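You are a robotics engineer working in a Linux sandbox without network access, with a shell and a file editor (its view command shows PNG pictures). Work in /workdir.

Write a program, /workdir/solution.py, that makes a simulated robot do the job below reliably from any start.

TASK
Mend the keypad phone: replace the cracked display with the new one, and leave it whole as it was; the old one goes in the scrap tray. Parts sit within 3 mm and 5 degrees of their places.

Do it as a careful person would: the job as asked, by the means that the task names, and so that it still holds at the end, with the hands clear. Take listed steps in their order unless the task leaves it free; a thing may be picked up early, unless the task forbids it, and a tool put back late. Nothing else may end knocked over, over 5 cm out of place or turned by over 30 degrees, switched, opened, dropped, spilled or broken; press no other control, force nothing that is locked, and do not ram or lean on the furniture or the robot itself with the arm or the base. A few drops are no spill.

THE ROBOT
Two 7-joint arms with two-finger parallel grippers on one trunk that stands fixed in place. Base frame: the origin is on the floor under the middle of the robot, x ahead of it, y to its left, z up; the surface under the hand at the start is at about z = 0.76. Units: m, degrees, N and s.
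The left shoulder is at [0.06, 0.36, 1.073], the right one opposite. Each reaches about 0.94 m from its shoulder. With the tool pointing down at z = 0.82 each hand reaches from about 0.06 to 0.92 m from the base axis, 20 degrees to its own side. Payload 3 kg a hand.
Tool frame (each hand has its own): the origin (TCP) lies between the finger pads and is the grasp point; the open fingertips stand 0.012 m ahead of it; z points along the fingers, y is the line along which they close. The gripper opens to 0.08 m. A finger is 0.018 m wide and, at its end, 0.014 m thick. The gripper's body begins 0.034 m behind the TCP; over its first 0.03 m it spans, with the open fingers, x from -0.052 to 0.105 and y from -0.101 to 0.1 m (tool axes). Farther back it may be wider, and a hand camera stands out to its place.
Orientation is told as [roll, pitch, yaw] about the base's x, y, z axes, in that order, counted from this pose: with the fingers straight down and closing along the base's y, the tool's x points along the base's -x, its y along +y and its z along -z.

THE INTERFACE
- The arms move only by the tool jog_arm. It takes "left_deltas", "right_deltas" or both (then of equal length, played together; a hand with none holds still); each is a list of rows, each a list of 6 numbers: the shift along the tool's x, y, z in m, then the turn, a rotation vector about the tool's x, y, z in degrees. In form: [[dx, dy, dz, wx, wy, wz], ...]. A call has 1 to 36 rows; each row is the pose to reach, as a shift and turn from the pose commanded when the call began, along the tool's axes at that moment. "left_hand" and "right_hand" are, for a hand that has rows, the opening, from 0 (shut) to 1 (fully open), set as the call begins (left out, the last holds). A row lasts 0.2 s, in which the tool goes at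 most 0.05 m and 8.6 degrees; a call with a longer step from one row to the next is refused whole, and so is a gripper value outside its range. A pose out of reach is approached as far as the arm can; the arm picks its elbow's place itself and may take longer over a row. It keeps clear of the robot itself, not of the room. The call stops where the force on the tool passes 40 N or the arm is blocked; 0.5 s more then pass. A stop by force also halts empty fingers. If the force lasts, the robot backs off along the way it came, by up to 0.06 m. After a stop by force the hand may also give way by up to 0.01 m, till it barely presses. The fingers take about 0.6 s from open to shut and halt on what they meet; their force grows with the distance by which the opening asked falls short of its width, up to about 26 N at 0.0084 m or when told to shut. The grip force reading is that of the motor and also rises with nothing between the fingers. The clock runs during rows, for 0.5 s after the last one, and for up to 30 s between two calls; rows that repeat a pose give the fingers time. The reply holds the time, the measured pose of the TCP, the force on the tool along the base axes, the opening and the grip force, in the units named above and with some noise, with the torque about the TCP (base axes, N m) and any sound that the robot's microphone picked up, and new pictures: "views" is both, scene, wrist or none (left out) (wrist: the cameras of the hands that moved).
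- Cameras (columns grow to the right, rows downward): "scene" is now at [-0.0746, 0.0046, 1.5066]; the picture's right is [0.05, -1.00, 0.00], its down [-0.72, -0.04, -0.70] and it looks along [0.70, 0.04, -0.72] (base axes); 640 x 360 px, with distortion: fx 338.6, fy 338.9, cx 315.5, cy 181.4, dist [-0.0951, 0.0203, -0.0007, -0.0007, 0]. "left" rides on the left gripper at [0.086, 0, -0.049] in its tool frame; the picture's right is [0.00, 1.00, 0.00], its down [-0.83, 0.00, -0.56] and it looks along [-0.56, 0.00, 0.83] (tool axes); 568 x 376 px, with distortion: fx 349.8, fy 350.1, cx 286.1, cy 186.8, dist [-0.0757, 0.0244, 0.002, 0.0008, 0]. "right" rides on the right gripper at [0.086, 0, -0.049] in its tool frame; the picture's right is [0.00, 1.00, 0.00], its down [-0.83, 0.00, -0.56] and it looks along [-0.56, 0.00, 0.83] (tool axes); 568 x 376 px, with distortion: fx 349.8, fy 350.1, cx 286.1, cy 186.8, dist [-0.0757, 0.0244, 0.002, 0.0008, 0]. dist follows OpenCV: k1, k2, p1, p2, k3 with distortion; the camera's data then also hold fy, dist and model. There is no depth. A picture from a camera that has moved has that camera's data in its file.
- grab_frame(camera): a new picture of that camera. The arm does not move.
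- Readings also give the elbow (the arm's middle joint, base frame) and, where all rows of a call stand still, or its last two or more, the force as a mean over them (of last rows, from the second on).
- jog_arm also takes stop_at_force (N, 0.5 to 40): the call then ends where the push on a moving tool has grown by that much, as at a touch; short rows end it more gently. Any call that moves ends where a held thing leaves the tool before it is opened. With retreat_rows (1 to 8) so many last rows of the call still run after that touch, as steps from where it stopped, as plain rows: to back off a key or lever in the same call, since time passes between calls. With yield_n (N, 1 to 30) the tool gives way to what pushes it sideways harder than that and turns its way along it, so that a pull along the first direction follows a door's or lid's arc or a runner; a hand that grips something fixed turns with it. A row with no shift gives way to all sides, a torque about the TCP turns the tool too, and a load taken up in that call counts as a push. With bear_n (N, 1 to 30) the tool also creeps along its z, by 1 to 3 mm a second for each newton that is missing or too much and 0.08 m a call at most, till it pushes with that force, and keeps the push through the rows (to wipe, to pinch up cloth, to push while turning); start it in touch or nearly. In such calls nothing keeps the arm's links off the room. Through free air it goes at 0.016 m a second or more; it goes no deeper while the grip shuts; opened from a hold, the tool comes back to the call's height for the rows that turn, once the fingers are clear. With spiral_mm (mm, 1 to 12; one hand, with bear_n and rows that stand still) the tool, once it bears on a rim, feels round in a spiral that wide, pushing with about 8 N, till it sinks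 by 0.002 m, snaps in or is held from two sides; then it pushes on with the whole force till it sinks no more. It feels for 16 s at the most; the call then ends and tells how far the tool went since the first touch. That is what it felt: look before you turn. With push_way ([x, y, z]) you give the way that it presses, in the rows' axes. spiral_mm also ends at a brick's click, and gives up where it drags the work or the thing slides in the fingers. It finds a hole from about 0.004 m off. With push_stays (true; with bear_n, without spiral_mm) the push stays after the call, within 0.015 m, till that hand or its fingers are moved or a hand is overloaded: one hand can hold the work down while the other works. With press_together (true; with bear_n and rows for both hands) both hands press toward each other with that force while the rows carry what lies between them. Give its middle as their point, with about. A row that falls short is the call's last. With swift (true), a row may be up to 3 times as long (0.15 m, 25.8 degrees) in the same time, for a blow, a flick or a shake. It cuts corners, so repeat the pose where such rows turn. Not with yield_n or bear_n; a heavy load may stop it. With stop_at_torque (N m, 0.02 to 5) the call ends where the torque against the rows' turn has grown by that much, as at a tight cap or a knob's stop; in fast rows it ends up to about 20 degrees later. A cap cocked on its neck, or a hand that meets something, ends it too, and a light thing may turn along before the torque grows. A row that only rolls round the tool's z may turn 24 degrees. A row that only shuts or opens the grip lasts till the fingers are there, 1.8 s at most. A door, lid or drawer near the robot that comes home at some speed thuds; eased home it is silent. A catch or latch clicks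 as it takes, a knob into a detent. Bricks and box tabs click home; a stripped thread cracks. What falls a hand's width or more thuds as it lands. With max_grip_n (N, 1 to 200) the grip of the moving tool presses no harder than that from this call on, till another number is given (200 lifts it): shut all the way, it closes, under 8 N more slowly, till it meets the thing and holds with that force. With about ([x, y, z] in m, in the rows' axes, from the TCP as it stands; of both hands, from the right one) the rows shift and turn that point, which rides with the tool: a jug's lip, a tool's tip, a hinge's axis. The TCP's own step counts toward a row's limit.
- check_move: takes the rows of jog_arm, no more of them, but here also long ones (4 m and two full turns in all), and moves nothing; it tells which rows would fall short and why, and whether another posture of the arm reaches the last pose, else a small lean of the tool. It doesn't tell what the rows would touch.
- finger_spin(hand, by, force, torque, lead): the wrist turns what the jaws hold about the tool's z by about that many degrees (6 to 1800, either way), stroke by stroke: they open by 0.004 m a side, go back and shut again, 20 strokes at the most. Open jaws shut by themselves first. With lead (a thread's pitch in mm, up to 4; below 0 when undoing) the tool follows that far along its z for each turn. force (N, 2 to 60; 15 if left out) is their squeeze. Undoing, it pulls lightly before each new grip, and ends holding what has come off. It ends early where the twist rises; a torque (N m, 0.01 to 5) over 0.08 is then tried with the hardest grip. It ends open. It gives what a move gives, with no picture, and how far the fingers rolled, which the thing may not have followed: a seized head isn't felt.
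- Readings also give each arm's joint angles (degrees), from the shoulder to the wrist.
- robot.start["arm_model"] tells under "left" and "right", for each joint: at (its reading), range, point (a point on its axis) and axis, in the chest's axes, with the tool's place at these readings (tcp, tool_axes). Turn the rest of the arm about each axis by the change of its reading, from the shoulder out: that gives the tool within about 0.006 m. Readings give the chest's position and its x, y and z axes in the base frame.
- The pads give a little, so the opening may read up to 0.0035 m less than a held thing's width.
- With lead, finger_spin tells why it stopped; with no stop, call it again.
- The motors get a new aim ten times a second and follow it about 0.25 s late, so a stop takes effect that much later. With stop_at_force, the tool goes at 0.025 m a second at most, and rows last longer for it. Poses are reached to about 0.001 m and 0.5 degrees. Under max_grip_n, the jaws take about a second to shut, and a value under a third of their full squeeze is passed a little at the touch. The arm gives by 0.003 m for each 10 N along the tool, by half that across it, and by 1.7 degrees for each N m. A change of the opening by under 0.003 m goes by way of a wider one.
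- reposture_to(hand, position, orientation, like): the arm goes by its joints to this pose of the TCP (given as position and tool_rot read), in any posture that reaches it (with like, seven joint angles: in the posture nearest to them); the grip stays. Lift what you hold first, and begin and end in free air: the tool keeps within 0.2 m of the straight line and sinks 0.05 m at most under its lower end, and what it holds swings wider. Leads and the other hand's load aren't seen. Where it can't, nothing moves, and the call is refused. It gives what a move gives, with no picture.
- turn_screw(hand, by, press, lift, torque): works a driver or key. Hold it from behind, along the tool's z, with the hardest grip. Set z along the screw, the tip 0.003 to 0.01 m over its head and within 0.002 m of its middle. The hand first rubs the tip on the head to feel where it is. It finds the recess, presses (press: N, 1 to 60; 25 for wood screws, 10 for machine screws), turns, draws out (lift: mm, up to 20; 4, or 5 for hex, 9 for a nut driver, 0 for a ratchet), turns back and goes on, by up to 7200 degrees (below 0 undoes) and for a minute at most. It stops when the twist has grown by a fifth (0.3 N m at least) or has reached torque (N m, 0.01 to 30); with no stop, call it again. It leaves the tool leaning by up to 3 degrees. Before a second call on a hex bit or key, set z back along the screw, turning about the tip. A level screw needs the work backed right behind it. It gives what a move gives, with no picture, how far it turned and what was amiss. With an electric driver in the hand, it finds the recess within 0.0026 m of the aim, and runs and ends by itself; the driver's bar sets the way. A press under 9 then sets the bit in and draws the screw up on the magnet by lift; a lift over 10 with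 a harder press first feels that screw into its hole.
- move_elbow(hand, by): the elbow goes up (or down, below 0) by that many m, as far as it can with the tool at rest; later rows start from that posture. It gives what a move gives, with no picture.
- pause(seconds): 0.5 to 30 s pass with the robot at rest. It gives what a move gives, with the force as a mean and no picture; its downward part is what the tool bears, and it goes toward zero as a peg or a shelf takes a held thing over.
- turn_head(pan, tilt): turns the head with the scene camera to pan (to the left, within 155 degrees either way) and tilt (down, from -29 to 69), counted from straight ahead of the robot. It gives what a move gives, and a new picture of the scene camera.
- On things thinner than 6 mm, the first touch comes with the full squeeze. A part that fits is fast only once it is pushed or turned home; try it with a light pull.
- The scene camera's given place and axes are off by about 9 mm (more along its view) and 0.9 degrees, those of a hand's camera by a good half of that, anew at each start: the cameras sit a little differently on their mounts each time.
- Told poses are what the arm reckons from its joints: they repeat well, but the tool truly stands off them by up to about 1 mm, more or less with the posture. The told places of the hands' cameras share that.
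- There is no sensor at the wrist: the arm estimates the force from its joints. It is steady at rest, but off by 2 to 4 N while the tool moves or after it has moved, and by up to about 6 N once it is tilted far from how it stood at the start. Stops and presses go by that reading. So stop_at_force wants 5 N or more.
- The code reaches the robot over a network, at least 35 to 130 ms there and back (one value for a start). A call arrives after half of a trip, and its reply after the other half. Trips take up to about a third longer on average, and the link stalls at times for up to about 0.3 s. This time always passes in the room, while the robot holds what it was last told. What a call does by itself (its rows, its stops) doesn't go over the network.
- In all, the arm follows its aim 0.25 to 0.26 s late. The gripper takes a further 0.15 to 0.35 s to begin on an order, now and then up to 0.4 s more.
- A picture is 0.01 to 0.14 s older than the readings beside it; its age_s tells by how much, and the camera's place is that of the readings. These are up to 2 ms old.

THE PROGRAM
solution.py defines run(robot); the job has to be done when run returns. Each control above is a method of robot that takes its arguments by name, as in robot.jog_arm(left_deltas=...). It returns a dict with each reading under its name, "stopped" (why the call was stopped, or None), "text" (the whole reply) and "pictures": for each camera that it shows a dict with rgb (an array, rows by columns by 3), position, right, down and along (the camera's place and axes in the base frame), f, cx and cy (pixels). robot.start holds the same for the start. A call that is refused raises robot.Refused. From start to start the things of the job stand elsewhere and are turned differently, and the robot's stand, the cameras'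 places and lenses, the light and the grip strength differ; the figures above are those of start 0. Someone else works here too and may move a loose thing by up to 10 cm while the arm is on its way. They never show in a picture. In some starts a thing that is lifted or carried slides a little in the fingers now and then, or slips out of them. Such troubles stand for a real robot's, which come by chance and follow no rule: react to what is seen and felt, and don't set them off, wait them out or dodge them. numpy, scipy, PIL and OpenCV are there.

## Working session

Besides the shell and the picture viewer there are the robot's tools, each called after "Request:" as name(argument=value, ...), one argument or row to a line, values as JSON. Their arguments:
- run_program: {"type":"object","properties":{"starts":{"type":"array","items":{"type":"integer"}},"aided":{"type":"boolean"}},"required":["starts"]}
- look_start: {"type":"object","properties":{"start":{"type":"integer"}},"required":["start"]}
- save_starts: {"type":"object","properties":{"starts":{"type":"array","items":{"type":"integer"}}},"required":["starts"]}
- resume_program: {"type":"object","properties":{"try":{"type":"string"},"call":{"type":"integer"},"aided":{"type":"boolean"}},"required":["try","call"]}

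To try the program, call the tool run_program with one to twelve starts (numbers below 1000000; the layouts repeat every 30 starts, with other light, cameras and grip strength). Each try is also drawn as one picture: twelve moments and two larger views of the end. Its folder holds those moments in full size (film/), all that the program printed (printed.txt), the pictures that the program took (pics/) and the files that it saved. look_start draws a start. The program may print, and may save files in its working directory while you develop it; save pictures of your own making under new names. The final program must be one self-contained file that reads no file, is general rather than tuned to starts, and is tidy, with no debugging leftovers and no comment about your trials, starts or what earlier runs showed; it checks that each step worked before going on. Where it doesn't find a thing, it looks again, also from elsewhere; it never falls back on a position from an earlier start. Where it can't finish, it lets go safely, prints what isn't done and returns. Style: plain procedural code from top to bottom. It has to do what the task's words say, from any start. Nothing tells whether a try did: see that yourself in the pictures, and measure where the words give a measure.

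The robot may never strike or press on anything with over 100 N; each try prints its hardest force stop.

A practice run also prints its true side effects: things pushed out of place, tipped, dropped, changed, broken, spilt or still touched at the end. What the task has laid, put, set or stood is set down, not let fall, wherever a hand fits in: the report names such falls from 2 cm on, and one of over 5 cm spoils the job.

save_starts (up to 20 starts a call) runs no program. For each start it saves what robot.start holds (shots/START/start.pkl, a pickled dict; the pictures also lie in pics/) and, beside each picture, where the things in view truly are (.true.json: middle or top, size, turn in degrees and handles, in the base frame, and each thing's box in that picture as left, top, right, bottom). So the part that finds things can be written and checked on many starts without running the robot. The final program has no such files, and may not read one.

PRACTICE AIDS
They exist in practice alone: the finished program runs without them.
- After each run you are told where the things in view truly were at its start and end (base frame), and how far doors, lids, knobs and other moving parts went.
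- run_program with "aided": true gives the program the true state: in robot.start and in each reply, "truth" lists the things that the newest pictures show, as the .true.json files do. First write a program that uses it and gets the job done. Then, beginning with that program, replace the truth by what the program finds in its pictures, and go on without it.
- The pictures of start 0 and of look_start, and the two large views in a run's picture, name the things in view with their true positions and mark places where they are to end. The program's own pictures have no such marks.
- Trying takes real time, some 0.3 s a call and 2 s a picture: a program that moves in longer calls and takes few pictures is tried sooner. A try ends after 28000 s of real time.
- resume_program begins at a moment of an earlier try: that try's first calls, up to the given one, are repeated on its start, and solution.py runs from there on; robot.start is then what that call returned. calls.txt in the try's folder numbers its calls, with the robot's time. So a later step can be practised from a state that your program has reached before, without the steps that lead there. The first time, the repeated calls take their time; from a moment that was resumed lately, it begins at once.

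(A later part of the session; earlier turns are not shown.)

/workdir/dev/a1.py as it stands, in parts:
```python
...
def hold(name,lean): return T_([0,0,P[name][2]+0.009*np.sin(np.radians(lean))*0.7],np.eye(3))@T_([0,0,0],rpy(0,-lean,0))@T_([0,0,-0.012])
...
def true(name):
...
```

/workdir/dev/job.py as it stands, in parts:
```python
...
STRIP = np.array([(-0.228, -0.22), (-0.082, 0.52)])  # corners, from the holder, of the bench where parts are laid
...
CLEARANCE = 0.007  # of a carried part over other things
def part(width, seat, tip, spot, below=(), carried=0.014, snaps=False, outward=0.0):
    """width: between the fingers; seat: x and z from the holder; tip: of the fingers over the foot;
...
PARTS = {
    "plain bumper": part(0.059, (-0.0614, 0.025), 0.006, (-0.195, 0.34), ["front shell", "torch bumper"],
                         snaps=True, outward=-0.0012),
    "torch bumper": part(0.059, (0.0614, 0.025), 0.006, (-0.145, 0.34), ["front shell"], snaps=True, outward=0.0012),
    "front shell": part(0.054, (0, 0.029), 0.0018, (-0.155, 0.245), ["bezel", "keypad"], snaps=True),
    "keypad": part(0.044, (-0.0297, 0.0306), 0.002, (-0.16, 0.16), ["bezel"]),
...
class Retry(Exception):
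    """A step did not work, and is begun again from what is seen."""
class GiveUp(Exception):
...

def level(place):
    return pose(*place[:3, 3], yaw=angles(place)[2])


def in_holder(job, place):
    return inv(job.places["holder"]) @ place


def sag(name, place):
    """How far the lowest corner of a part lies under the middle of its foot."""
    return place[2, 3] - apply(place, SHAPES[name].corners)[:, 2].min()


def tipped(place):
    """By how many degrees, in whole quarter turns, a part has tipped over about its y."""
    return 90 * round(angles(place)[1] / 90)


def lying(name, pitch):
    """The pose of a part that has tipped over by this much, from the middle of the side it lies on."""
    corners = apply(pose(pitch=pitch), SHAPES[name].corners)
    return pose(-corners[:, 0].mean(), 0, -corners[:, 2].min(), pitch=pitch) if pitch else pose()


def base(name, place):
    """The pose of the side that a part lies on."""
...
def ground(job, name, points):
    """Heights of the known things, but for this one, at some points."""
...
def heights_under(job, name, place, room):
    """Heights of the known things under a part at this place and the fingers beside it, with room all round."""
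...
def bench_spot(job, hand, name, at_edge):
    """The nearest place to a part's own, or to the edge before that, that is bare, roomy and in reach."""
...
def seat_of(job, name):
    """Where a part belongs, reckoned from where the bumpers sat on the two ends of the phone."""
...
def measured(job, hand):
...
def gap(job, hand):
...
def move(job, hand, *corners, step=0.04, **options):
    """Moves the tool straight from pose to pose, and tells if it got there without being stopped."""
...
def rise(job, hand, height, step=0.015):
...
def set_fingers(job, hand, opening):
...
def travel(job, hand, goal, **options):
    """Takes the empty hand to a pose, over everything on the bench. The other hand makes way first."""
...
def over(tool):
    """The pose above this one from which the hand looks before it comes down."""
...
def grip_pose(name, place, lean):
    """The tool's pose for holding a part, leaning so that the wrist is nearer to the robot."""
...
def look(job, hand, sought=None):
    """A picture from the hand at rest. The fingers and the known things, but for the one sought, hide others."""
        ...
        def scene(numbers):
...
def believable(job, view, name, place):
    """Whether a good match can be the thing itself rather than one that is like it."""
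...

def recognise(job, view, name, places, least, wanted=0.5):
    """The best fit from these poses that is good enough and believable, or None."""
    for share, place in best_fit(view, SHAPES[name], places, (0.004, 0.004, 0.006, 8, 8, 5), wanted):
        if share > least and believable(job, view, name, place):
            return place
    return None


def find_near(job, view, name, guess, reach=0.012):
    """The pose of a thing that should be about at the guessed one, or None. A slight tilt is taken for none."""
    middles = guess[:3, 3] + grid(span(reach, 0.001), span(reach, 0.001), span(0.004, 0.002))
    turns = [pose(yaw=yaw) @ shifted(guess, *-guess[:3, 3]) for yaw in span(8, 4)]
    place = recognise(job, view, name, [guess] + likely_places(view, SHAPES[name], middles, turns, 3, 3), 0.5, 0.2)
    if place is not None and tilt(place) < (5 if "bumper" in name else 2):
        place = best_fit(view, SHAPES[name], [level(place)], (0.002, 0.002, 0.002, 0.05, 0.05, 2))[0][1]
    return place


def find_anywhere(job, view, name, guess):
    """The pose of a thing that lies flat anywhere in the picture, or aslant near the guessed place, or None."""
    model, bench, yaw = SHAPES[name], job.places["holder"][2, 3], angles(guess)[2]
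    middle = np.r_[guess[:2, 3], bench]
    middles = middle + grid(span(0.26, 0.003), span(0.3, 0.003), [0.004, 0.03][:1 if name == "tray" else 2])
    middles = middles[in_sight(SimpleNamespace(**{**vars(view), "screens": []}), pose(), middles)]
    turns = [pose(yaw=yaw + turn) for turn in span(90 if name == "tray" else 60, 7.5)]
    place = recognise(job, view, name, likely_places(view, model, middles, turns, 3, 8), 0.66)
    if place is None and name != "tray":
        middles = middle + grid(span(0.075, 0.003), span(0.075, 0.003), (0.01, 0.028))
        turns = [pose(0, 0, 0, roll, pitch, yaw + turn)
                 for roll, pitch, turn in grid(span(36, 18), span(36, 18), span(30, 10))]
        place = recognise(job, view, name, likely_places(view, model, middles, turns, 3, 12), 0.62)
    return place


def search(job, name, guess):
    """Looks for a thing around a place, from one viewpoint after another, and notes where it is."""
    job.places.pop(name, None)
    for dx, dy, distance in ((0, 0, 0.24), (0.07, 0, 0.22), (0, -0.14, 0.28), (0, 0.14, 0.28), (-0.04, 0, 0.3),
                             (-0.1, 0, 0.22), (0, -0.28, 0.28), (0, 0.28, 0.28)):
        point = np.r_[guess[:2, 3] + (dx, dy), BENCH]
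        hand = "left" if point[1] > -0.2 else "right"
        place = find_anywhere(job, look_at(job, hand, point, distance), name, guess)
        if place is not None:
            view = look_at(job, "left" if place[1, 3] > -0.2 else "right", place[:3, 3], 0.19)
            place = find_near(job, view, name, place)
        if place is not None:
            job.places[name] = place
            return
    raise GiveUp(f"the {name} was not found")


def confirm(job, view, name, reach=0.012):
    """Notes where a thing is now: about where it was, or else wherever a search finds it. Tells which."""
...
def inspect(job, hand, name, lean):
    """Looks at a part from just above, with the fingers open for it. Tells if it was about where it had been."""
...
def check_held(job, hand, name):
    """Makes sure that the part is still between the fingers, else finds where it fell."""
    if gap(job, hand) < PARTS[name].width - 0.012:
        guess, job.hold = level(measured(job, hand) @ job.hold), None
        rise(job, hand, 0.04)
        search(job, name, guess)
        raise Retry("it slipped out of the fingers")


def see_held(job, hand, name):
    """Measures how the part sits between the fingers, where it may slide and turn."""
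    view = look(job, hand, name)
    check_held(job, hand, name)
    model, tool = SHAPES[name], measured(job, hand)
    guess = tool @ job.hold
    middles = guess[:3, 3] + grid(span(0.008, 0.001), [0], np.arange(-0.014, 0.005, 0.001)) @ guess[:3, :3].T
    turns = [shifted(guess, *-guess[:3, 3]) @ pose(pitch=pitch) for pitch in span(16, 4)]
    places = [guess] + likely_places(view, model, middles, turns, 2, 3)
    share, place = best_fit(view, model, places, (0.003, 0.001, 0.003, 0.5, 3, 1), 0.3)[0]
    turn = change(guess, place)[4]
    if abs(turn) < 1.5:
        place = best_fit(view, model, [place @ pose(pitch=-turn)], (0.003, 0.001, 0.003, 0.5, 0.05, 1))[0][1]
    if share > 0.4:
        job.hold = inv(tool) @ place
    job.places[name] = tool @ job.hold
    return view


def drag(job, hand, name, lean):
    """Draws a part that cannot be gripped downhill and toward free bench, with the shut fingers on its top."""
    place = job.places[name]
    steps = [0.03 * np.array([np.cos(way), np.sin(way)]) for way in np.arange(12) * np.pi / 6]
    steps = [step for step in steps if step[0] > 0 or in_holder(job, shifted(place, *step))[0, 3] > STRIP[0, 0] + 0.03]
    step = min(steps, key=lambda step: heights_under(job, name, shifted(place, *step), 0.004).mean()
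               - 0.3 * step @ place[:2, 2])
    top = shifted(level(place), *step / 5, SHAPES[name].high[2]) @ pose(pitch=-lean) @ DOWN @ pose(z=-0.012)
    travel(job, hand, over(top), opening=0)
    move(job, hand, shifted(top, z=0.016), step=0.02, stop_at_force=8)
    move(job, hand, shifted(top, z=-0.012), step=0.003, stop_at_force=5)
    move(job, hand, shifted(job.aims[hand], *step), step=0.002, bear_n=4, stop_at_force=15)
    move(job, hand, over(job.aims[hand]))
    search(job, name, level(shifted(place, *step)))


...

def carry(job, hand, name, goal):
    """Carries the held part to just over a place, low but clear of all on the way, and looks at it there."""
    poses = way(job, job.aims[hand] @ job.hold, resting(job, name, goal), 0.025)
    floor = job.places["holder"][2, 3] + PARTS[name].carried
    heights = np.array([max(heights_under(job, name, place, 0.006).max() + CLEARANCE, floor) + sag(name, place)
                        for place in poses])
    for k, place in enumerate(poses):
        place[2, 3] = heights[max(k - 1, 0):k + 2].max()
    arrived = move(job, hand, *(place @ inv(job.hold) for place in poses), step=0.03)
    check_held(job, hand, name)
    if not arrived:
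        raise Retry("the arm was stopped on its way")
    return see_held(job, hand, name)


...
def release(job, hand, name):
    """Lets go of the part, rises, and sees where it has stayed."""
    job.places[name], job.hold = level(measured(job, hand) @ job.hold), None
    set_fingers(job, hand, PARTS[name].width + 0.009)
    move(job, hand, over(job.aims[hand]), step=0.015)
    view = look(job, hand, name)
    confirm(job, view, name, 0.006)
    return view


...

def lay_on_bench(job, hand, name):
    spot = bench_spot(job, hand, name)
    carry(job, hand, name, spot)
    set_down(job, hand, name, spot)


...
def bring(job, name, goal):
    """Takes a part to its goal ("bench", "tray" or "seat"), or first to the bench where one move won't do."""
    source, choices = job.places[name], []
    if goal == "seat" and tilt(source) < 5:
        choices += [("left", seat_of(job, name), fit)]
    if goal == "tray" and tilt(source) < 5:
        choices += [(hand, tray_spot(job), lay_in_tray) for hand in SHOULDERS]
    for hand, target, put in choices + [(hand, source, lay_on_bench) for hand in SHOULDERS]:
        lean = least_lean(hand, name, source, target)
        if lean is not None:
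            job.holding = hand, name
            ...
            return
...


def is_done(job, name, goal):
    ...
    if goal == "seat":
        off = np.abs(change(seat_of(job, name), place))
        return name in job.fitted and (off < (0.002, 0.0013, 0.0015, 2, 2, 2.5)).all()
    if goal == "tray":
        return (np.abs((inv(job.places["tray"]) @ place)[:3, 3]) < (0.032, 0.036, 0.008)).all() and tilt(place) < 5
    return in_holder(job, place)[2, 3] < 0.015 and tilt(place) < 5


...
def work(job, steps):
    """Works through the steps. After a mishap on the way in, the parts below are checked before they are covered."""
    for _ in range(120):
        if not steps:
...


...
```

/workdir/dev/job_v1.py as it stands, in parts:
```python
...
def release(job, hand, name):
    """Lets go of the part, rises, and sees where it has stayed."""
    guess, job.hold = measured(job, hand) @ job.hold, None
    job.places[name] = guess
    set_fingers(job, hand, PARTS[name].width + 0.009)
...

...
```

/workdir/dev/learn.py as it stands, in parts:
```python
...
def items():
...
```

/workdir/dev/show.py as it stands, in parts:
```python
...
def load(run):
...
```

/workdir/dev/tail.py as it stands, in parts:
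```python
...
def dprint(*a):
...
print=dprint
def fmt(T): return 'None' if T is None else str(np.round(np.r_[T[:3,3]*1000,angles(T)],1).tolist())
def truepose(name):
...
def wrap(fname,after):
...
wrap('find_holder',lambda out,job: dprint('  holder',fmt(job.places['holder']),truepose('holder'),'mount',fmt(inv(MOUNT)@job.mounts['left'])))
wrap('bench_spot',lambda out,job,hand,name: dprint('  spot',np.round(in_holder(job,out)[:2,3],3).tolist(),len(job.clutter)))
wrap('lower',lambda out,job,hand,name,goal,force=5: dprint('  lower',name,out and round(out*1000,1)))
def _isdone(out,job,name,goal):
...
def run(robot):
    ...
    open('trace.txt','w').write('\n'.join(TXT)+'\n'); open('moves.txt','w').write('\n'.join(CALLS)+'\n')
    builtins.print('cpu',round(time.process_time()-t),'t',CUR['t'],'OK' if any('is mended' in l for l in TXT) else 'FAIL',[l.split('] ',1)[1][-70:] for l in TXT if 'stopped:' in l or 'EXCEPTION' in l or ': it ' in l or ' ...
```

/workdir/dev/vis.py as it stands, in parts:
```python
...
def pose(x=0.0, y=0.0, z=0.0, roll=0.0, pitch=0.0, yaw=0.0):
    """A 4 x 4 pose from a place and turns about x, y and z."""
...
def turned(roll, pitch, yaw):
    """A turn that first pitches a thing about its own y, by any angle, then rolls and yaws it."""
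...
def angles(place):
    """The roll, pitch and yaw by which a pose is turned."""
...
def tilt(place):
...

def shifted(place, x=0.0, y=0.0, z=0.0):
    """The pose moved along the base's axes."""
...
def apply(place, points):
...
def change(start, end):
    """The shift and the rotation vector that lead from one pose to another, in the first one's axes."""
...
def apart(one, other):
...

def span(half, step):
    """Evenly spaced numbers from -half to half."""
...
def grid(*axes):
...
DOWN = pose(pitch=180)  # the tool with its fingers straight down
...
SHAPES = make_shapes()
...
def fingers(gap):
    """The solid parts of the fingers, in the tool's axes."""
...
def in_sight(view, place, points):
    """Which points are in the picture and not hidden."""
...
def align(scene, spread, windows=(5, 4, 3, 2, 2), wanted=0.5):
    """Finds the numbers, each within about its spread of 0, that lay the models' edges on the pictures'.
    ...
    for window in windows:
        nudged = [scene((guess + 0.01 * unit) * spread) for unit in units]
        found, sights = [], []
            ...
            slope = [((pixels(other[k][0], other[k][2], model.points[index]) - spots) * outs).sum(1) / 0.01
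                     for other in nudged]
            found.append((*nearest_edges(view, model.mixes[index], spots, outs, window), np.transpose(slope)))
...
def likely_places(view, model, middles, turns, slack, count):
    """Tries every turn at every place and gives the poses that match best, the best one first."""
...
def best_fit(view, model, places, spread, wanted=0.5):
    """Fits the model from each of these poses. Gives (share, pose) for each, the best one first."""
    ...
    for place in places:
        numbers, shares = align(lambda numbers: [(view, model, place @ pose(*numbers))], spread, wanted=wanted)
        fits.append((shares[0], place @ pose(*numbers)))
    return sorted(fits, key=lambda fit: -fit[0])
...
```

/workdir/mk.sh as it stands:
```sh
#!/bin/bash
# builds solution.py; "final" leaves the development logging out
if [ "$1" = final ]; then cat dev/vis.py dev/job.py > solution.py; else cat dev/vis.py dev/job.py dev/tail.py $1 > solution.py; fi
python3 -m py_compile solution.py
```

```bash
cd /workdir; cat runs/014_start7/trace.txt | cut -c1-220 | head -90; ls runs/014_start7; 
```

```text
[6 t8.7 p2]   mount left [0.1, -1.4, 12.4, 0.0, -0.2, -0.5] True
[10 t14.0 p4]   mount right [0.2, -2.3, 0.1, 0.1, 0.0, -0.1] True
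[15 t22.4 p7]   holder [740.4, 195.5, 761.2, 0.0, 0.0, 0.3] TRUE [740.0, 195.0, 789.0] yaw 0.0 tilt 0 mount [-0.9, -1.6, 12.5, -0.2, 0.4, -0.4]
[21 t33.5 p10]   anywhere tray [676.9, -71.7, 761.0, 1.1, 0.0, 21.9] [0.93, 0.77, 0.5, 0.35] TRUE [675.0, -71.0, 760.0] yaw 22.0 tilt 0
[23 t38.1 p11]   near tray [675.4, -70.3, 760.9, -0.0, 0.0, 21.9] [0.9, 0.9, 0.65] TRUE [675.0, -71.0, 760.0] yaw 22.0 tilt 0
[25 t41.1 p12]   anywhere new display [660.9, 92.0, 772.7, -0.3, -0.3, 8.9] [0.96, 0.96, 0.48, 0.47] TRUE [660.0, 92.0, 773.0] yaw 9.0 tilt 0
[27 t44.5 p13]   near new display [660.8, 92.1, 773.5, -0.0, -0.0, 8.8] [0.97, 0.97] TRUE [660.0, 92.0, 773.0] yaw 9.0 tilt 0
[27 t44.5 p13] ===== plain bumper bench
[29 t47.5 p14]   near plain bumper [678.2, 196.0, 785.6, -0.0, 0.0, 0.5] [0.97, 0.97] TRUE [678.0, 195.0, 785.0] yaw 0.0 tilt 0
[32 t50.8 p15]   near plain bumper [678.3, 196.2, 785.5, -0.0, -0.0, 0.6] [0.96, 0.96] TRUE [678.0, 195.0, 785.0] yaw 0.0 tilt 0
[35 t54.5 p15]    * bring/bring/pick  ['heard: pop']
[37 t56.5 p16]   held plain bumper [-0.0, -0.0, -18.2, -0.1, -0.4, -0.2] [0.96] at [678.2, 195.9, 808.0, -0.1, -0.1, 0.4] TRUE [678.0, 195.0, 808.0] yaw 0.0 tilt 0
[37 t56.5 p16]   spot [-0.195, 0.34] 738
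[39 t62.0 p17]    * lay_on_bench/carry/see_held stopped in row 2 (left hand): the held thing left the tool; the commanded pose is now the  []
[42 t66.7 p18]   anywhere plain bumper [529.7, 517.2, 756.8, -0.5, -17.0, 1.0] [0.96, 0.46, 0.4, 0.39] TRUE [530.0, 517.0, 760.0] yaw 1.0 tilt 90
[44 t70.7 p19]   near plain bumper [530.2, 517.4, 756.7, 0.5, -23.4, 1.3] [0.89, 0.89] TRUE [530.0, 517.0, 760.0] yaw 1.0 tilt 90
[44 t70.7 p19] plain bumper: it slipped out of the fingers
[44 t70.7 p19] ===== plain bumper bench
[46 t73.4 p20]   near plain bumper [530.5, 517.7, 756.2, 0.5, -26.2, 1.4] [0.78, 0.76] TRUE [530.0, 517.0, 760.0] yaw 1.0 tilt 90
[48 t76.3 p20]    * bring/pick/grasp stopped in row 2 (left hand): the force on the tool passed its limit at 40 N (the readings []
[49 t77.3 p21]   near plain bumper [531.0, 516.4, 759.6, -7.9, -30.2, -4.4] [0.74, 0.47] TRUE [530.0, 517.0, 760.0] yaw 1.0 tilt 90
[54 t83.2 p22]   held plain bumper [-4.6, 0.3, -10.6, -6.9, -15.8, -2.4] [0.73, 0.69, 0.68, 0.63] at [527.1, 516.9, 776.6, -6.9, -15.8, -6.6] TRUE [529.0, 515.0, 775.0] yaw 1.0 tilt 90
[54 t83.2 p22]   spot [-0.195, 0.34] 738
[56 t85.5 p23]   held plain bumper [-4.5, 0.3, -10.7, -6.7, -15.8, -2.2] [0.71] at [544.5, 534.0, 780.4, -3.9, -7.7, 0.7] TRUE [547.0, 533.0, 776.0] yaw 8.0 tilt 82
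[57 t88.1 p23]   lower plain bumper 2.5
[60 t91.6 p24]   near plain bumper None [0.5, 0.23] TRUE [547.0, 534.0, 760.0] yaw 8.0 tilt 90
[62 t94.8 p25]   anywhere plain bumper [547.5, 534.6, 757.5, -0.8, -22.8, 8.0] [0.93, 0.42, 0.4, 0.37] TRUE [547.0, 534.0, 760.0] yaw 8.0 tilt 90
[64 t99.0 p26]   near plain bumper [547.7, 535.0, 756.8, -0.5, -22.3, 8.1] [0.88, 0.87, 0.87] TRUE [547.0, 534.0, 760.0] yaw 8.0 tilt 90
[64 t99.0 p26] ===== plain bumper bench
[66 t101.6 p27]   near plain bumper [548.1, 535.0, 756.2, -0.5, -25.8, 8.1] [0.76, 0.76] TRUE [547.0, 534.0, 760.0] yaw 8.0 tilt 90
[69 t105.2 p28]   near plain bumper [548.6, 534.1, 759.6, -7.7, -29.7, 2.6] [0.75, 0.47] TRUE [547.0, 534.0, 760.0] yaw 8.0 tilt 90
[74 t111.2 p29]   held plain bumper [-5.9, 0.7, -9.4, -6.6, -14.2, -8.1] [0.83, 0.78, 0.7, 0.58] at [541.5, 534.5, 777.1, -6.6, -14.5, 0.1] TRUE [546.0, 533.0, 774.0] yaw 8.0 tilt 90
[74 t111.2 p29]   spot [-0.195, 0.34] 738
[76 t113.4 p30]   held plain bumper [-6.4, 0.7, -9.8, -6.4, -6.2, -9.0] [0.85, 0.83, 0.76] at [543.3, 534.6, 779.7, -4.8, 2.4, -0.0] TRUE [549.0, 534.0, 774.0] yaw 8.0 tilt 81
[77 t115.7 p30]   lower plain bumper 3.5
[78 t116.9 p30]   lower plain bumper 3.3
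[81 t120.7 p31]   near plain bumper [546.1, 534.4, 759.6, -0.0, 0.0, 8.0] [0.53, 0.52, 0.22] TRUE [549.0, 534.0, 760.0] yaw 8.0 tilt 90
[81 t120.7 p31] done: plain bumper to its bench
[81 t120.7 p31] ===== torch bumper bench
[83 t125.6 p32]   near torch bumper [801.0, 195.9, 785.5, -0.0, -0.0, 0.6] [0.85, 0.84] TRUE [801.0, 195.0, 785.0] yaw 0.0 tilt 0
[86 t129.1 p33]   near torch bumper None [0.32, 0.32, 0.16] TRUE [801.0, 195.0, 785.0] yaw 0.0 tilt 0
[88 t131.8 p34]   anywhere torch bumper [800.4, 195.6, 786.0, -0.6, 0.9, -0.3] [0.88, 0.58, 0.57, 0.56] TRUE [801.0, 195.0, 785.0] yaw 0.0 tilt 0
[90 t135.9 p35]   near torch bumper [800.5, 195.7, 786.1, 0.0, -0.0, 0.4] [0.94, 0.94, 0.94] TRUE [801.0, 195.0, 785.0] yaw 0.0 tilt 0
[90 t135.9 p35] torch bumper: it was moved while the hand came down
[90 t135.9 p35] ===== torch bumper bench
[92 t138.9 p36]   near torch bumper [801.0, 196.0, 785.4, -0.0, -0.0, 0.5] [0.85, 0.85] TRUE [801.0, 195.0, 785.0] yaw 0.0 tilt 0
[95 t142.2 p37]   near torch bumper None [0.33, 0.33, 0.22] TRUE [801.0, 195.0, 785.0] yaw 0.0 tilt 0
[97 t144.9 p38]   anywhere torch bumper [800.5, 195.5, 785.9, -0.5, 0.9, 0.1] [0.92, 0.61, 0.3, 0.29] TRUE [801.0, 195.0, 785.0] yaw 0.0 tilt 0
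[99 t149.1 p39]   near torch bumper [800.9, 195.4, 785.5, -0.0, -0.0, 0.3] [0.94, 0.93, 0.93] TRUE [801.0, 195.0, 785.0] yaw 0.0 tilt 0
[99 t149.1 p39] torch bumper: it was moved while the hand came down
[99 t149.1 p39] ===== torch bumper bench
[101 t151.8 p40]   near torch bumper [801.0, 195.9, 785.3, -0.0, -0.0, 0.4] [0.85, 0.85] TRUE [801.0, 195.0, 785.0] yaw 0.0 tilt 0
[104 t155.2 p41]   near torch bumper None [0.29, 0.28, 0.2, 0.17] TRUE [801.0, 195.0, 785.0] yaw 0.0 tilt 0
[106 t158.1 p42]   anywhere torch bumper [800.4, 195.4, 786.0, -0.4, 1.7, 0.0] [0.89, 0.57, 0.31, 0.27] TRUE [801.0, 195.0, 785.0] yaw 0.0 tilt 0
[108 t162.1 p43]   near torch bumper [800.8, 195.7, 785.4, -0.0, -0.0, 0.3] [0.94, 0.94, 0.93] TRUE [801.0, 195.0, 785.0] yaw 0.0 tilt 0
[108 t162.1 p43] torch bumper: it was moved while the hand came down
[108 t162.1 p43] ===== torch bumper bench
[110 t164.9 p44]   near torch bumper [801.0, 195.9, 785.6, -0.0, -0.0, 0.4] [0.86, 0.86] TRUE [801.0, 195.0, 785.0] yaw 0.0 tilt 0
[113 t168.2 p45]   near torch bumper None [0.37, 0.36] TRUE [801.0, 195.0, 785.0] yaw 0.0 tilt 0
[115 t170.9 p46]   anywhere torch bumper [800.2, 195.4, 785.8, -0.6, 1.0, 0.1] [0.88, 0.41, 0.33, 0.26] TRUE [801.0, 195.0, 785.0] yaw 0.0 tilt 0
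[117 t174.9 p47]   near torch bumper [800.9, 195.6, 785.3, -0.0, -0.0, 0.0] [0.95, 0.95, 0.95] TRUE [801.0, 195.0, 785.0] yaw 0.0 tilt 0
[117 t174.9 p47] torch bumper: it was moved while the hand came down
[117 t174.9 p47] ===== torch bumper bench
[119 t177.7 p48]   near torch bumper [800.9, 195.9, 785.3, -0.0, 0.0, 0.4] [0.84, 0.84] TRUE [801.0, 195.0, 785.0] yaw 0.0 tilt 0
[122 t181.1 p49]   near torch bumper None [0.32, 0.32, 0.2, 0.16] TRUE [801.0, 195.0, 785.0] yaw 0.0 tilt 0
[124 t183.8 p50]   anywhere torch bumper [800.6, 195.7, 786.2, -0.3, 0.1, 0.2] [0.87, 0.61, 0.6, 0.33] TRUE [801.0, 195.0, 785.0] yaw 0.0 tilt 0
[126 t187.9 p51]   near torch bumper [801.0, 195.6, 785.4, -0.0, -0.0, 0.3] [0.94, 0.94, 0.94] TRUE [801.0, 195.0, 785.0] yaw 0.0 tilt 0
[126 t187.9 p51] torch bumper: it was moved while the hand came down
[126 t187.9 p51] ===== torch bumper bench
[128 t190.8 p52]   near torch bumper [800.9, 195.6, 785.3, -0.0, -0.0, 0.5] [0.85, 0.85] TRUE [801.0, 195.0, 785.0] yaw 0.0 tilt 0
[131 t194.2 p53]   near torch bumper None [0.32, 0.32, 0.2] TRUE [801.0, 195.0, 785.0] yaw 0.0 tilt 0
[133 t196.9 p54]   anywhere torch bumper [800.5, 195.7, 786.2, -0.1, 0.2, 0.0] [0.89, 0.62, 0.6, 0.42] TRUE [801.0, 195.0, 785.0] yaw 0.0 tilt 0
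[135 t201.0 p55]   near torch bumper [800.9, 195.5, 785.6, -0.0, -0.0, 0.4] [0.93, 0.93] TRUE [801.0, 195.0, 785.0] yaw 0.0 tilt 0
[135 t201.0 p55] torch bumper: it was moved while the hand came down
[135 t201.0 p55] ===== torch bumper bench
[137 t203.7 p56]   near torch bumper [800.9, 195.9, 785.5, -0.0, -0.0, 0.4] [0.86, 0.85] TRUE [801.0, 195.0, 785.0] yaw 0.0 tilt 0
[140 t207.2 p57]   near torch bumper [801.1, 196.0, 785.6, 0.0, -0.0, 1.4] [0.53, 0.32] TRUE [801.0, 195.0, 785.0] yaw 0.0 tilt 0
[142 t209.9 p57]    * bring/bring/pick  ['heard: pop']
[144 t211.9 p58]   held torch bumper [-0.3, -0.0, -18.1, 0.1, -0.1, 0.8] [0.91] at [801.3, 195.4, 807.3, 0.1, 0.0, 1.0] TRUE [801.0, 195.0, 807.0] yaw 0.0 tilt 0
[144 t211.9 p58]   spot [-0.145, 0.34] 738
[146 t218.5 p59]   held torch bumper [-0.2, -0.1, -18.2, -0.2, -0.1, 0.4] [0.96] at [593.6, 534.9, 774.7, -0.3, -0.1, -0.2] TRUE [593.0, 534.0, 774.0] yaw -1.0 tilt 0
[147 t221.1 p59]   lower torch bumper -0.8
[150 t224.6 p60]   near torch bumper [593.7, 534.5, 760.2, 0.0, 0.0, -0.1] [0.85, 0.85] TRUE [594.0, 534.0, 760.0] yaw 0.0 tilt 0
[150 t224.6 p60] done: torch bumper to its bench
[150 t224.6 p60] ===== front shell bench
[152 t229.3 p61]   near front shell [739.1, 196.9, 792.1, 0.0, -0.0, 0.3] [0.67, 0.62, 0.34, 0.18] TRUE [740.0, 195.0, 789.0] yaw 0.0 tilt 0
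[155 t232.7 p62]   near front shell [739.9, 195.9, 789.7, -0.0, -0.0, 0.3] [0.82, 0.82, 0.61] TRUE [740.0, 195.0, 789.0] yaw 0.0 tilt 0
[158 t236.5 p62]    * bring/bring/pick  ['heard: pop']
[160 t238.4 p63]   held front shell [-0.1, -0.1, -14.1, -0.1, -0.0, -0.2] [0.73] at [740.0, 195.9, 808.4, 0.0, -0.0, 0.3] TRUE [740.0, 195.0, 808.0] yaw 0.0 tilt 0
[160 t238.4 p63]   spot [-0.155, 0.245] 738
calls.txt
film
film.png
log2.pkl
moves.txt
pics
printed.txt
solution.py
trace.txt
```

```bash
cd /workdir/dev; python3 show.py 014_start7 18 19 20 21 14 32 raw sc=1 cols=3; cat ../runs/014_start7/moves.txt | sed -n 30,45p | cut -c1-250
```

```text
29 t47.5 bring/bring/pick/inspect/inspect left [0.6794, 0.1954, 0.8344] [0.1, -0.1, 0.1] F[0.8, -0.8, 1.7] gap 0.0711  
30 t48.4 bring/bring/pick/grasp left [0.6779, 0.1955, 0.8255] [0.1, -0.1, 0.6] F[0.1, -0.5, 1.4] gap 0.0711  
31 t49.8 bring/bring/pick/grasp left [0.6779, 0.1955, 0.8032] [0.1, -0.1, 0.6] F[0.3, -0.9, 1.9] gap 0.0711  
32 t50.8 bring/bring/pick/grasp left [0.678, 0.1956, 0.8034] [0.1, -0.1, 0.6] F[0.4, -1.2, 1.9] gap 0.0711  
33 t51.7 bring/bring/pick/grasp left [0.6782, 0.1961, 0.8033] [0.1, -0.1, 0.6] F[0.1, -1.7, 1.2] gap 0.0711  
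34 t53.4 bring/bring/pick/grasp/set_fingers left [0.6785, 0.1962, 0.8035] [0.0, 0.4, 0.6] F[-0.3, -1.1, 1.2] gap 0.0584  
35 t54.5 bring/bring/pick left [0.6785, 0.1958, 0.8094] [0.0, 0.3, 0.6] F[0.0, -0.7, 0.7] gap 0.0584  ['heard: pop']
36 t55.5 bring/bring/pick left [0.6783, 0.1961, 0.8264] [0.0, 0.3, 0.6] F[0.7, -1.1, 0.7] gap 0.0584  
37 t56.5 bring/bring/pick/see_held left [0.6783, 0.196, 0.8262] [0.0, 0.3, 0.6] F[0.7, -0.9, 1.0] gap 0.0584  
38 t61.0 bring/bring/lay_on_bench/carry left [0.5441, 0.5346, 0.7927] [-0.2, 0.4, 0.5] F[1.5, -2.1, 0.9] gap 0.0486  
39 t62.0 bring/bring/lay_on_bench/carry/see_held left [0.5437, 0.5349, 0.7925] [-0.2, 0.4, 0.6] F[1.1, -2.1, 0.5] gap 0.007 stopped in row 2 (left hand): the held thing left the tool;  
40 t63.2 bring/bring/lay_on_bench/carry/see_held/check_held left [0.5437, 0.5349, 0.8322] [-0.2, 0.3, 0.6] F[0.9, -1.1, 1.7] gap 0.0  
41 t65.7 bring/bring/lay_on_bench/carry/see_held/check_held/search/look_at/travel left [0.4945, 0.5343, 0.9094] [-0.1, -0.1, 0.0] F[0.6, -0.2, 1.7] gap 0.0798  
42 t66.7 bring/bring/lay_on_bench/carry/see_held/check_held/search/look_at left [0.4947, 0.5344, 0.9094] [-0.1, -0.1, 0.0] F[1.0, 0.0, 1.4] gap 0.0798  
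43 t69.8 bring/bring/lay_on_bench/carry/see_held/check_held/search/look_at/travel left [0.5089, 0.5177, 0.8649] [-0.1, 0.0, 0.0] F[1.6, -1.7, 1.8] gap 0.0798  
44 t70.7 bring/bring/lay_on_bench/carry/see_held/check_held/search/look_at left [0.5088, 0.5177, 0.8651] [-0.1, -0.1, 0.0] F[1.5, -1.8, 1.8] gap 0.0798  
```

View /workdir/m1.png

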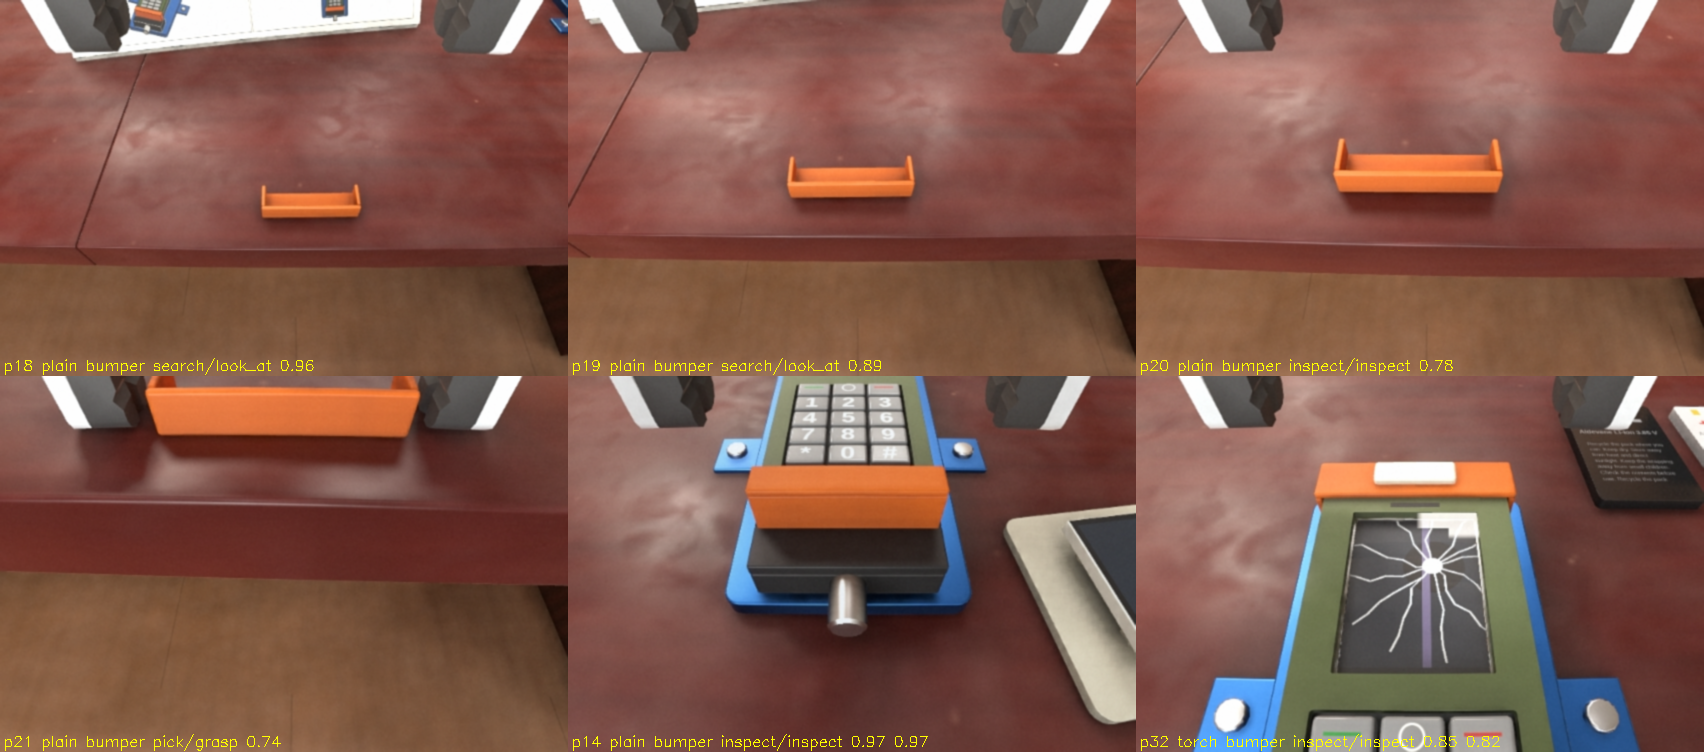

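```bash
cd /workdir/dev; cp job.py job_v3a.py; cp vis.py vis_v3a.py; python3 - <<'EOF'
import re
v=open('vis.py').read(); j=open('job.py').read()
def rep(s,a,b):
    assert s.count(a)==1,(s.count(a),a)
    return s.replace(a,b)

# ---- vis
v=rep(v,'''def shifted(place, x=0.0, y=0.0, z=0.0):''','''def level(place):
    """The upright pose with the same place and yaw."""
    return pose(*place[:3, 3], yaw=angles(place)[2])


def nudged(place, *numbers):
    """The pose moved and turned along and about its level axes."""
    frame = level(place)
    return frame @ pose(*numbers) @ inv(frame) @ place


def shifted(place, x=0.0, y=0.0, z=0.0):''')
v=rep(v,'''        nudged = [scene((guess + 0.01 * unit) * spread) for unit in units]''','''        varied = [scene((guess + 0.01 * unit) * spread) for unit in units]''')
v=rep(v,'''                     for other in nudged]''','''                     for other in varied]''')
v=rep(v,'''        numbers, shares = align(lambda numbers: [(view, model, place @ pose(*numbers))], spread, wanted=wanted)
        fits.append((shares[0], place @ pose(*numbers)))''','''        numbers, shares = align(lambda numbers: [(view, model, nudged(place, *numbers))], spread, wanted=wanted)
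        fits.append((shares[0], nudged(place, *numbers)))''')

# ---- job
j=rep(j,'''def level(place):
    return pose(*place[:3, 3], yaw=angles(place)[2])


def in_holder(job, place):
    return inv(job.places["holder"]) @ place
''','''def in_holder(job, place):
    return inv(job.places["holder"]) @ place


def at_home(job, name, place):
    """Whether this is about the part's place in the phone."""
    return name in PARTS and apart(in_holder(job, place), PARTS[name].seat) < 0.005


def centre(name, place):
    """The level pose in the middle of a part."""
    return pose(*apply(place, SHAPES[name].corners).mean(0), yaw=angles(place)[2])
''')
j=rep(j,'''def lying(name, pitch):''','''def squared(place):
    """The pose without its slant, but as far tipped over."""
    return level(place) @ pose(pitch=tipped(place))


def lying(name, pitch):''')

a=j.index('def recognise('); b=j.index('def search(')
j=j[:a]+'''def recognise(job, view, name, places, least, wanted=0.5):
    """The best fit from these poses that is good enough and believable, or None.

    A bumper's outline suits many slants, so it is first taken to lie flat on one of its sides.
    """
    rounds = [(map(squared, places), 0.05, 0.75)] if "bumper" in name else []
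    for starts, slant, enough in rounds + [(places, 8, least)]:
        for share, place in best_fit(view, SHAPES[name], starts, (0.004, 0.004, 0.006, slant, slant, 5), wanted):
            if share > enough and believable(job, view, name, place):
                return place
    return None


def candidates(job, view, name, guess, middles, turns, count):
    """Likely poses of a thing. A bumper that is off the phone may lie on any of its four long sides."""
    pitches = (0, -90, 90, 180) if "bumper" in name and not at_home(job, name, guess) else (0,)
    return [place for pitch in pitches for place in likely_places(
        view, SHAPES[name], middles, [turn @ lying(name, pitch) for turn in turns], 3, count)]


def find_near(job, view, name, guess, reach=0.012):
    """The pose of a thing that should be about at the guessed one, or None. A slight slant is taken for none."""
    under = base(name, guess)
    middles = under[:3, 3] + grid(span(reach, 0.001), span(reach, 0.001), span(0.004, 0.002))
    turns = [pose(yaw=yaw) @ shifted(under, *-under[:3, 3]) for yaw in span(8, 4)]
    place = recognise(job, view, name, [guess] + candidates(job, view, name, guess, middles, turns, 3), 0.5, 0.2)
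    if place is not None and tilt(base(name, place)) < (5 if "bumper" in name else 2):
        place = best_fit(view, SHAPES[name], [squared(place)], (0.002, 0.002, 0.002, 0.05, 0.05, 2))[0][1]
    return place


def find_anywhere(job, view, name, guess):
    """The pose of a thing that lies flat anywhere in the picture, or aslant near the guessed place, or None."""
    middle, yaw = np.r_[guess[:2, 3], job.places["holder"][2, 3]], angles(guess)[2]
    middles = middle + grid(span(0.26, 0.003), span(0.3, 0.003), [0.004, 0.03][:1 if name == "tray" else 2])
    middles = middles[in_sight(SimpleNamespace(**{**vars(view), "screens": []}), pose(), middles)]
    turns = [pose(yaw=yaw + turn) for turn in span(90 if name == "tray" else 60, 7.5)]
    place = recognise(job, view, name, candidates(job, view, name, guess, middles, turns, 8), 0.66)
    if place is None and name != "tray":
        middles = middle + grid(span(0.075, 0.003), span(0.075, 0.003), (0.01, 0.028))
        turns = [turned(roll, pitch, yaw + turn) for roll, pitch, turn in grid(span(36, 18), span(36, 18), span(30, 10))]
        place = recognise(job, view, name, candidates(job, view, name, guess, middles, turns, 12), 0.62)
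    return place


'''+j[b:]

j=rep(j,'''        guess, job.hold = level(measured(job, hand) @ job.hold), None
        rise(job, hand, 0.04)''','''        guess, job.hold = measured(job, hand) @ job.hold, None
        rise(job, hand, 0.04)''')
j=rep(j,'''    middles = guess[:3, 3] + grid(span(0.008, 0.001), [0], np.arange(-0.014, 0.005, 0.001)) @ guess[:3, :3].T
''','''    middles = apply(level(guess), grid(span(0.008, 0.001), [0], np.arange(-0.014, 0.005, 0.001)))
''')

a=j.index('def drag('); b=j.index('def carry(')
j=j[:a]+'''def slide_to_room(job, name):
    """The short slide, with no climb in it, that gives the fingers room beside a part and keeps it on free bench."""
    place, model, bench = job.places[name], SHAPES[name], job.places["holder"][2, 3]
    underside = apply(base(name, place), grid(span(model.high[0], 0.004), span(model.high[1], 0.004), [0.002]))

    def cost(step):
        swept = np.concatenate([underside + fraction * step for fraction in (0.25, 0.5, 0.75, 1)])
        end = shifted(place, *step)
        x, y = in_holder(job, end)[:2, 3]
        barred = x + model.low[0] < STRIP[0, 0] or (y > 0.08 and x + model.high[0] > STRIP[1, 0])
        return (4 * np.mean(ground(job, name, swept) > swept[:, 2]) + barred + norm(step) + 0.6 * step[0]
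                + np.sqrt(np.mean(heights_under(job, name, end, 0.006) > bench)))
    return min((apply(pose(yaw=way), (length, 0, 0)) for way, length in grid(span(165, 15), (0.02, 0.04, 0.06, 0.09))),
               key=cost)


def drag(job, hand, name, lean):
    """Draws a part that cannot be gripped to a better place, with the shut fingers on its top."""
    place, step = job.places[name], slide_to_room(job, name)
    tips = shifted(centre(name, place), *(0.005 * step / norm(step))) @ pose(pitch=-lean) @ DOWN @ pose(z=-0.012)
    travel(job, hand, over(tips), opening=0)
    move(job, hand, shifted(tips, z=0.022), step=0.02, stop_at_force=8)
    move(job, hand, shifted(tips, z=-0.01), step=0.003, stop_at_force=5)
    move(job, hand, shifted(job.aims[hand], *step), step=0.003, bear_n=4, stop_at_force=15)
    move(job, hand, over(job.aims[hand]))
    search(job, name, shifted(place, *step))


def grasp(job, hand, name, lean):
    """Comes down beside a part, looks at it once more if it is loose, and shuts the fingers. Tells if they have it."""
    place = job.places[name]
    grip = grip_pose(name, place, lean)
    move(job, hand, shifted(grip, z=0.022 + sag(name, place)), step=0.02)
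    move(job, hand, shifted(grip, z=0.007), step=0.015, stop_at_force=8)
    if "bumper" in name and at_home(job, name, place):
        job.ends.setdefault(name, place[:3, 3])
    elif not confirm(job, look(job, hand, name), name, 0.005):
        raise Retry("it was moved while the hand came down")
    place = job.places[name]
    grip = grip_pose(name, place, lean)
    move(job, hand, grip, step=0.002, stop_at_force=6)
    if measured(job, hand)[2, 3] - grip[2, 3] > SHAPES[name].high[2] / 2 or not shut_on(job, hand, name):
        return False
    job.hold = inv(measured(job, hand)) @ place
    job.hold[1, 3] = 0
    return True


def shut_on(job, hand, name):
    """Shuts the fingers, and opens them again unless they meet something as wide as the part. Tells which."""
    set_fingers(job, hand, 0)
    gripped = abs(gap(job, hand) - PARTS[name].width) < 0.006
    if not gripped:
        set_fingers(job, hand, PARTS[name].width + 0.012)
    return gripped


def pick(job, hand, name, lean):
    """Grips a part and lifts it clear. One that lies too awkwardly is first drawn to a better place."""
    if not inspect(job, hand, name, lean):
        raise Retry("it was not where it had been")
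    if abs(angles(job.places[name])[0]) > 14 or not grasp(job, hand, name, lean):
        move(job, hand, over(job.aims[hand]), step=0.015)
        if inspect(job, hand, name, lean) and not at_home(job, name, job.places[name]):
            drag(job, hand, name, lean)
        raise Retry("the fingers got no hold of it")
    job.fitted.discard(name)
    place = job.places[name]
    height = heights_under(job, name, place, 0.004).max() + CLEARANCE + sag(name, place) - place[2, 3]
    rise(job, hand, 0.006, step=0.003)
    rise(job, hand, max(height, PARTS[name].carried) - 0.006, step=0.01)
    see_held(job, hand, name)


def stand_up(job, hand, name):
    """Turns a tipped part back by a quarter turn. For one end of it the hand leans out over the edge of the bench."""
    place = job.places[name]
    middle, outboard = centre(name, place), pose(0.001, 0, 0.0035, pitch=-60) @ DOWN @ pose(z=-0.012)
    first, last = (middle @ pose(pitch=turn) @ outboard for turn in ((0, 85) if tipped(place) < 0 else (85, 0)))
    upright = shifted(middle, z=0.07) @ DOWN
    travel(job, hand, upright, opening=PARTS[name].width + 0.012)
    if (move(job, hand, shifted(first, z=0.04), shifted(first, z=0.015))
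            and move(job, hand, shifted(first, z=0.002), step=0.002, stop_at_force=8)):
        move(job, hand, first, step=0.001, stop_at_force=6)
        if shut_on(job, hand, name) and move(job, hand, shifted(first, z=0.015), shifted(last, z=0.015), step=0.01):
            move(job, hand, shifted(last, z=-0.005), step=0.002, stop_at_force=5)
    set_fingers(job, hand, PARTS[name].width + 0.009)
    move(job, hand, shifted(job.aims[hand], z=0.04), upright, step=0.015)
    search(job, name, middle)


def resting(job, name, goal):
    """How the held part can stand on a place: aslant, on its lowest edge, if the hand would have to lean too far."""
    roll, pitch, yaw = angles(goal @ inv(job.hold) @ DOWN)
    place = turned(np.clip(roll, -3, 3), np.clip(pitch, -16, 8), yaw) @ DOWN @ job.hold
    place[:3, 3] = goal[:3, 3]
    return shifted(place, z=sag(name, place) - sag(name, goal))


'''+j[b:]
j=rep(j,'''    job.places[name], job.hold = level(measured(job, hand) @ job.hold), None
    set_fingers''','''    job.places[name], job.hold = squared(measured(job, hand) @ job.hold), None
    set_fingers''')
j=rep(j,'''def lay_on_bench(job, hand, name):
    spot = bench_spot(job, hand, name)
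''','''def lay_on_bench(job, hand, name):
    """Sets the held part down on bare bench: at the edge, if it has tipped over and is to be stood up."""
    pitch = tipped(DOWN @ job.hold)
    spot = bench_spot(job, hand, name, pitch != 0) @ lying(name, pitch)
''')
j=rep(j,'''    source, choices = job.places[name], []
''','''    source, choices = job.places[name], []
    if tipped(source) and matches(bench_spot(job, "left", name, True), base(name, source), 0.012, 0.03, 0.005, 5, 10):
        stand_up(job, "left", name)
        return
''')
j=rep(j,'''        off = np.abs(change(seat_of(job, name), place))
        return name in job.fitted and (off < (0.002, 0.0013, 0.0015, 2, 2, 2.5)).all()
    if goal == "tray":
        return (np.abs((inv(job.places["tray"]) @ place)[:3, 3]) < (0.032, 0.036, 0.008)).all() and tilt(place) < 5
''','''        return name in job.fitted and matches(seat_of(job, name), place, 0.002, 0.0013, 0.0015, 2.5, 2.5)
    if goal == "tray":
        return matches(job.places["tray"], place, 0.032, 0.036, 0.008, 5, 180)
''')
v=rep(v,'''def span(half, step):''','''def matches(one, other, x, y, z, slant, yaw):
    """Whether two poses differ by no more than this, in the first one's axes."""
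    off = inv(one) @ other
    return (np.abs(np.r_[off[:3, 3], tilt(off), angles(off)[2]]) <= (x, y, z, slant, yaw)).all()


def span(half, step):''')
j=rep(j,'for _ in range(120):','for _ in range(70):')
open('vis.py','w').write(v); open('job.py','w').write(j)
t=open('tail.py').read()
t=rep(t,"lambda out,job,hand,name: dprint('  spot'","lambda out,job,hand,name,at_edge: dprint('  spot'")
t=rep(t,"wrap('lower',","wrap('slide_to_room',lambda out,job,name: dprint('  slide',name,np.round(out*1000).tolist(),'from',fmt(in_holder(job,job.places[name]))))\nwrap('stand_up',lambda out,job,hand,name: dprint('  stood up',name,fmt(job.places[name]),truepose(name)))\nwrap('lower',")
t=rep(t,"'fingers had' in l","'fingers got' in l")
open('tail.py','w').write(t)
EOF
cd ..; ./mk.sh; python3 - <<'EOF'
import json,glob
for s in range(30):
    d={}
    for f in glob.glob(f'/workdir/shots/{s}/pics/*.true.json')+glob.glob(f'/workdir/shots/{s}/*.true.json'):
        x=json.load(open(f)); x=x if isinstance(x,list) else x.get('things',x)
        for t in x: d[t['name']]=t
    if not d: print(s,'none'); continue
    P=d['front shell']['centre']
    print(s,P[:2],{k[:9]:(round((t['centre'][0]-P[0])*1000),round((t['centre'][1]-P[1])*1000),round(t['yaw'])) for k,t in d.items() if k in('scrap tray','new display')})
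EOF
```

```text
0 [0.69, 0.145] {'new displ': (-98, -117, -123), 'scrap tra': (-112, -288, -77)}
1 [0.79, 0.095] {'new displ': (-80, -112, -76), 'scrap tra': (-63, -280, -81)}
2 [0.74, 0.145] {'new displ': (-76, -95, -73), 'scrap tra': (-114, -279, -86)}
3 [0.74, 0.095] {'new displ': (18, -118, -70), 'scrap tra': (-130, -139, -92)}
4 [0.79, 0.195] {'new displ': (-66, -83, -88), 'scrap tra': (-78, -269, -93)}
5 [0.74, 0.095] {'new displ': (-82, -99, -128), 'scrap tra': (-141, -236, -79)}
6 [0.69, 0.045] {'new displ': (-24, -127, -84), 'scrap tra': (-51, -240, -94)}
7 [0.74, 0.195] {'new displ': (-80, -103, -81), 'scrap tra': (-65, -266, -68)}
8 [0.79, 0.245] {'new displ': (12, -136, -90), 'scrap tra': (-163, -134, -99)}
9 [0.79, 0.145] {'new displ': (-4, -154, -89), 'scrap tra': (-72, -278, -68)}
10 [0.74, 0.145] {'new displ': (-96, -175, -89), 'scrap tra': (-165, 10, -157)}
11 [0.74, 0.095] {'new displ': (25, -134, -87), 'scrap tra': (-123, -199, -116)}
12 [0.74, 0.195] {'new displ': (-48, -103, -56), 'scrap tra': (-120, -244, -92)}
13 [0.79, 0.145] {'new displ': (-66, -103, -119), 'scrap tra': (-114, -261, -121)}
14 [0.74, 0.145] {'new displ': (-89, -103, -81), 'scrap tra': (-87, -252, -75)}
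15 [0.74, 0.145] {'new displ': (-65, -134, -108), 'scrap tra': (-80, -278, -119)}
16 [0.79, 0.145] {'new displ': (-33, -130, -75), 'scrap tra': (-69, -271, -80)}
17 [0.74, 0.045] {'new displ': (21, -168, -87), 'scrap tra': (-122, -121, -23)}
18 [0.74, 0.145] {'new displ': (-40, -143, -77), 'scrap tra': (-41, -283, -88)}
19 [0.74, 0.195] {'new displ': (-99, -114, -91), 'scrap tra': (-78, -285, -70)}
20 [0.79, 0.145] {'new displ': (-89, -99, -115), 'scrap tra': (-78, -253, -77)}
21 [0.69, 0.095] {'new displ': (-104, -129, -93), 'scrap tra': (-87, -263, -71)}
22 [0.74, 0.095] {'new displ': (-20, -128, -101), 'scrap tra': (-85, -285, -79)}
23 [0.74, 0.145] {'new displ': (-38, -139, -82), 'scrap tra': (-67, -273, -79)}
24 [0.69, 0.095] {'new displ': (-1, -146, -87), 'scrap tra': (-155, -141, -105)}
25 [0.69, 0.145] {'new displ': (24, -130, -102), 'scrap tra': (-137, -147, -83)}
26 [0.79, 0.145] {'new displ': (-53, -131, -73), 'scrap tra': (-105, -286, -93)}
27 [0.74, 0.145] {'new displ': (-87, -129, -63), 'scrap tra': (-138, -276, -91)}
28 [0.79, 0.195] {'new displ': (-56, -130, -81), 'scrap tra': (-47, -250, -78)}
29 [0.79, 0.095] {'new displ': (-68, -136, -77), 'scrap tra': (-126, -279, -96)}
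```

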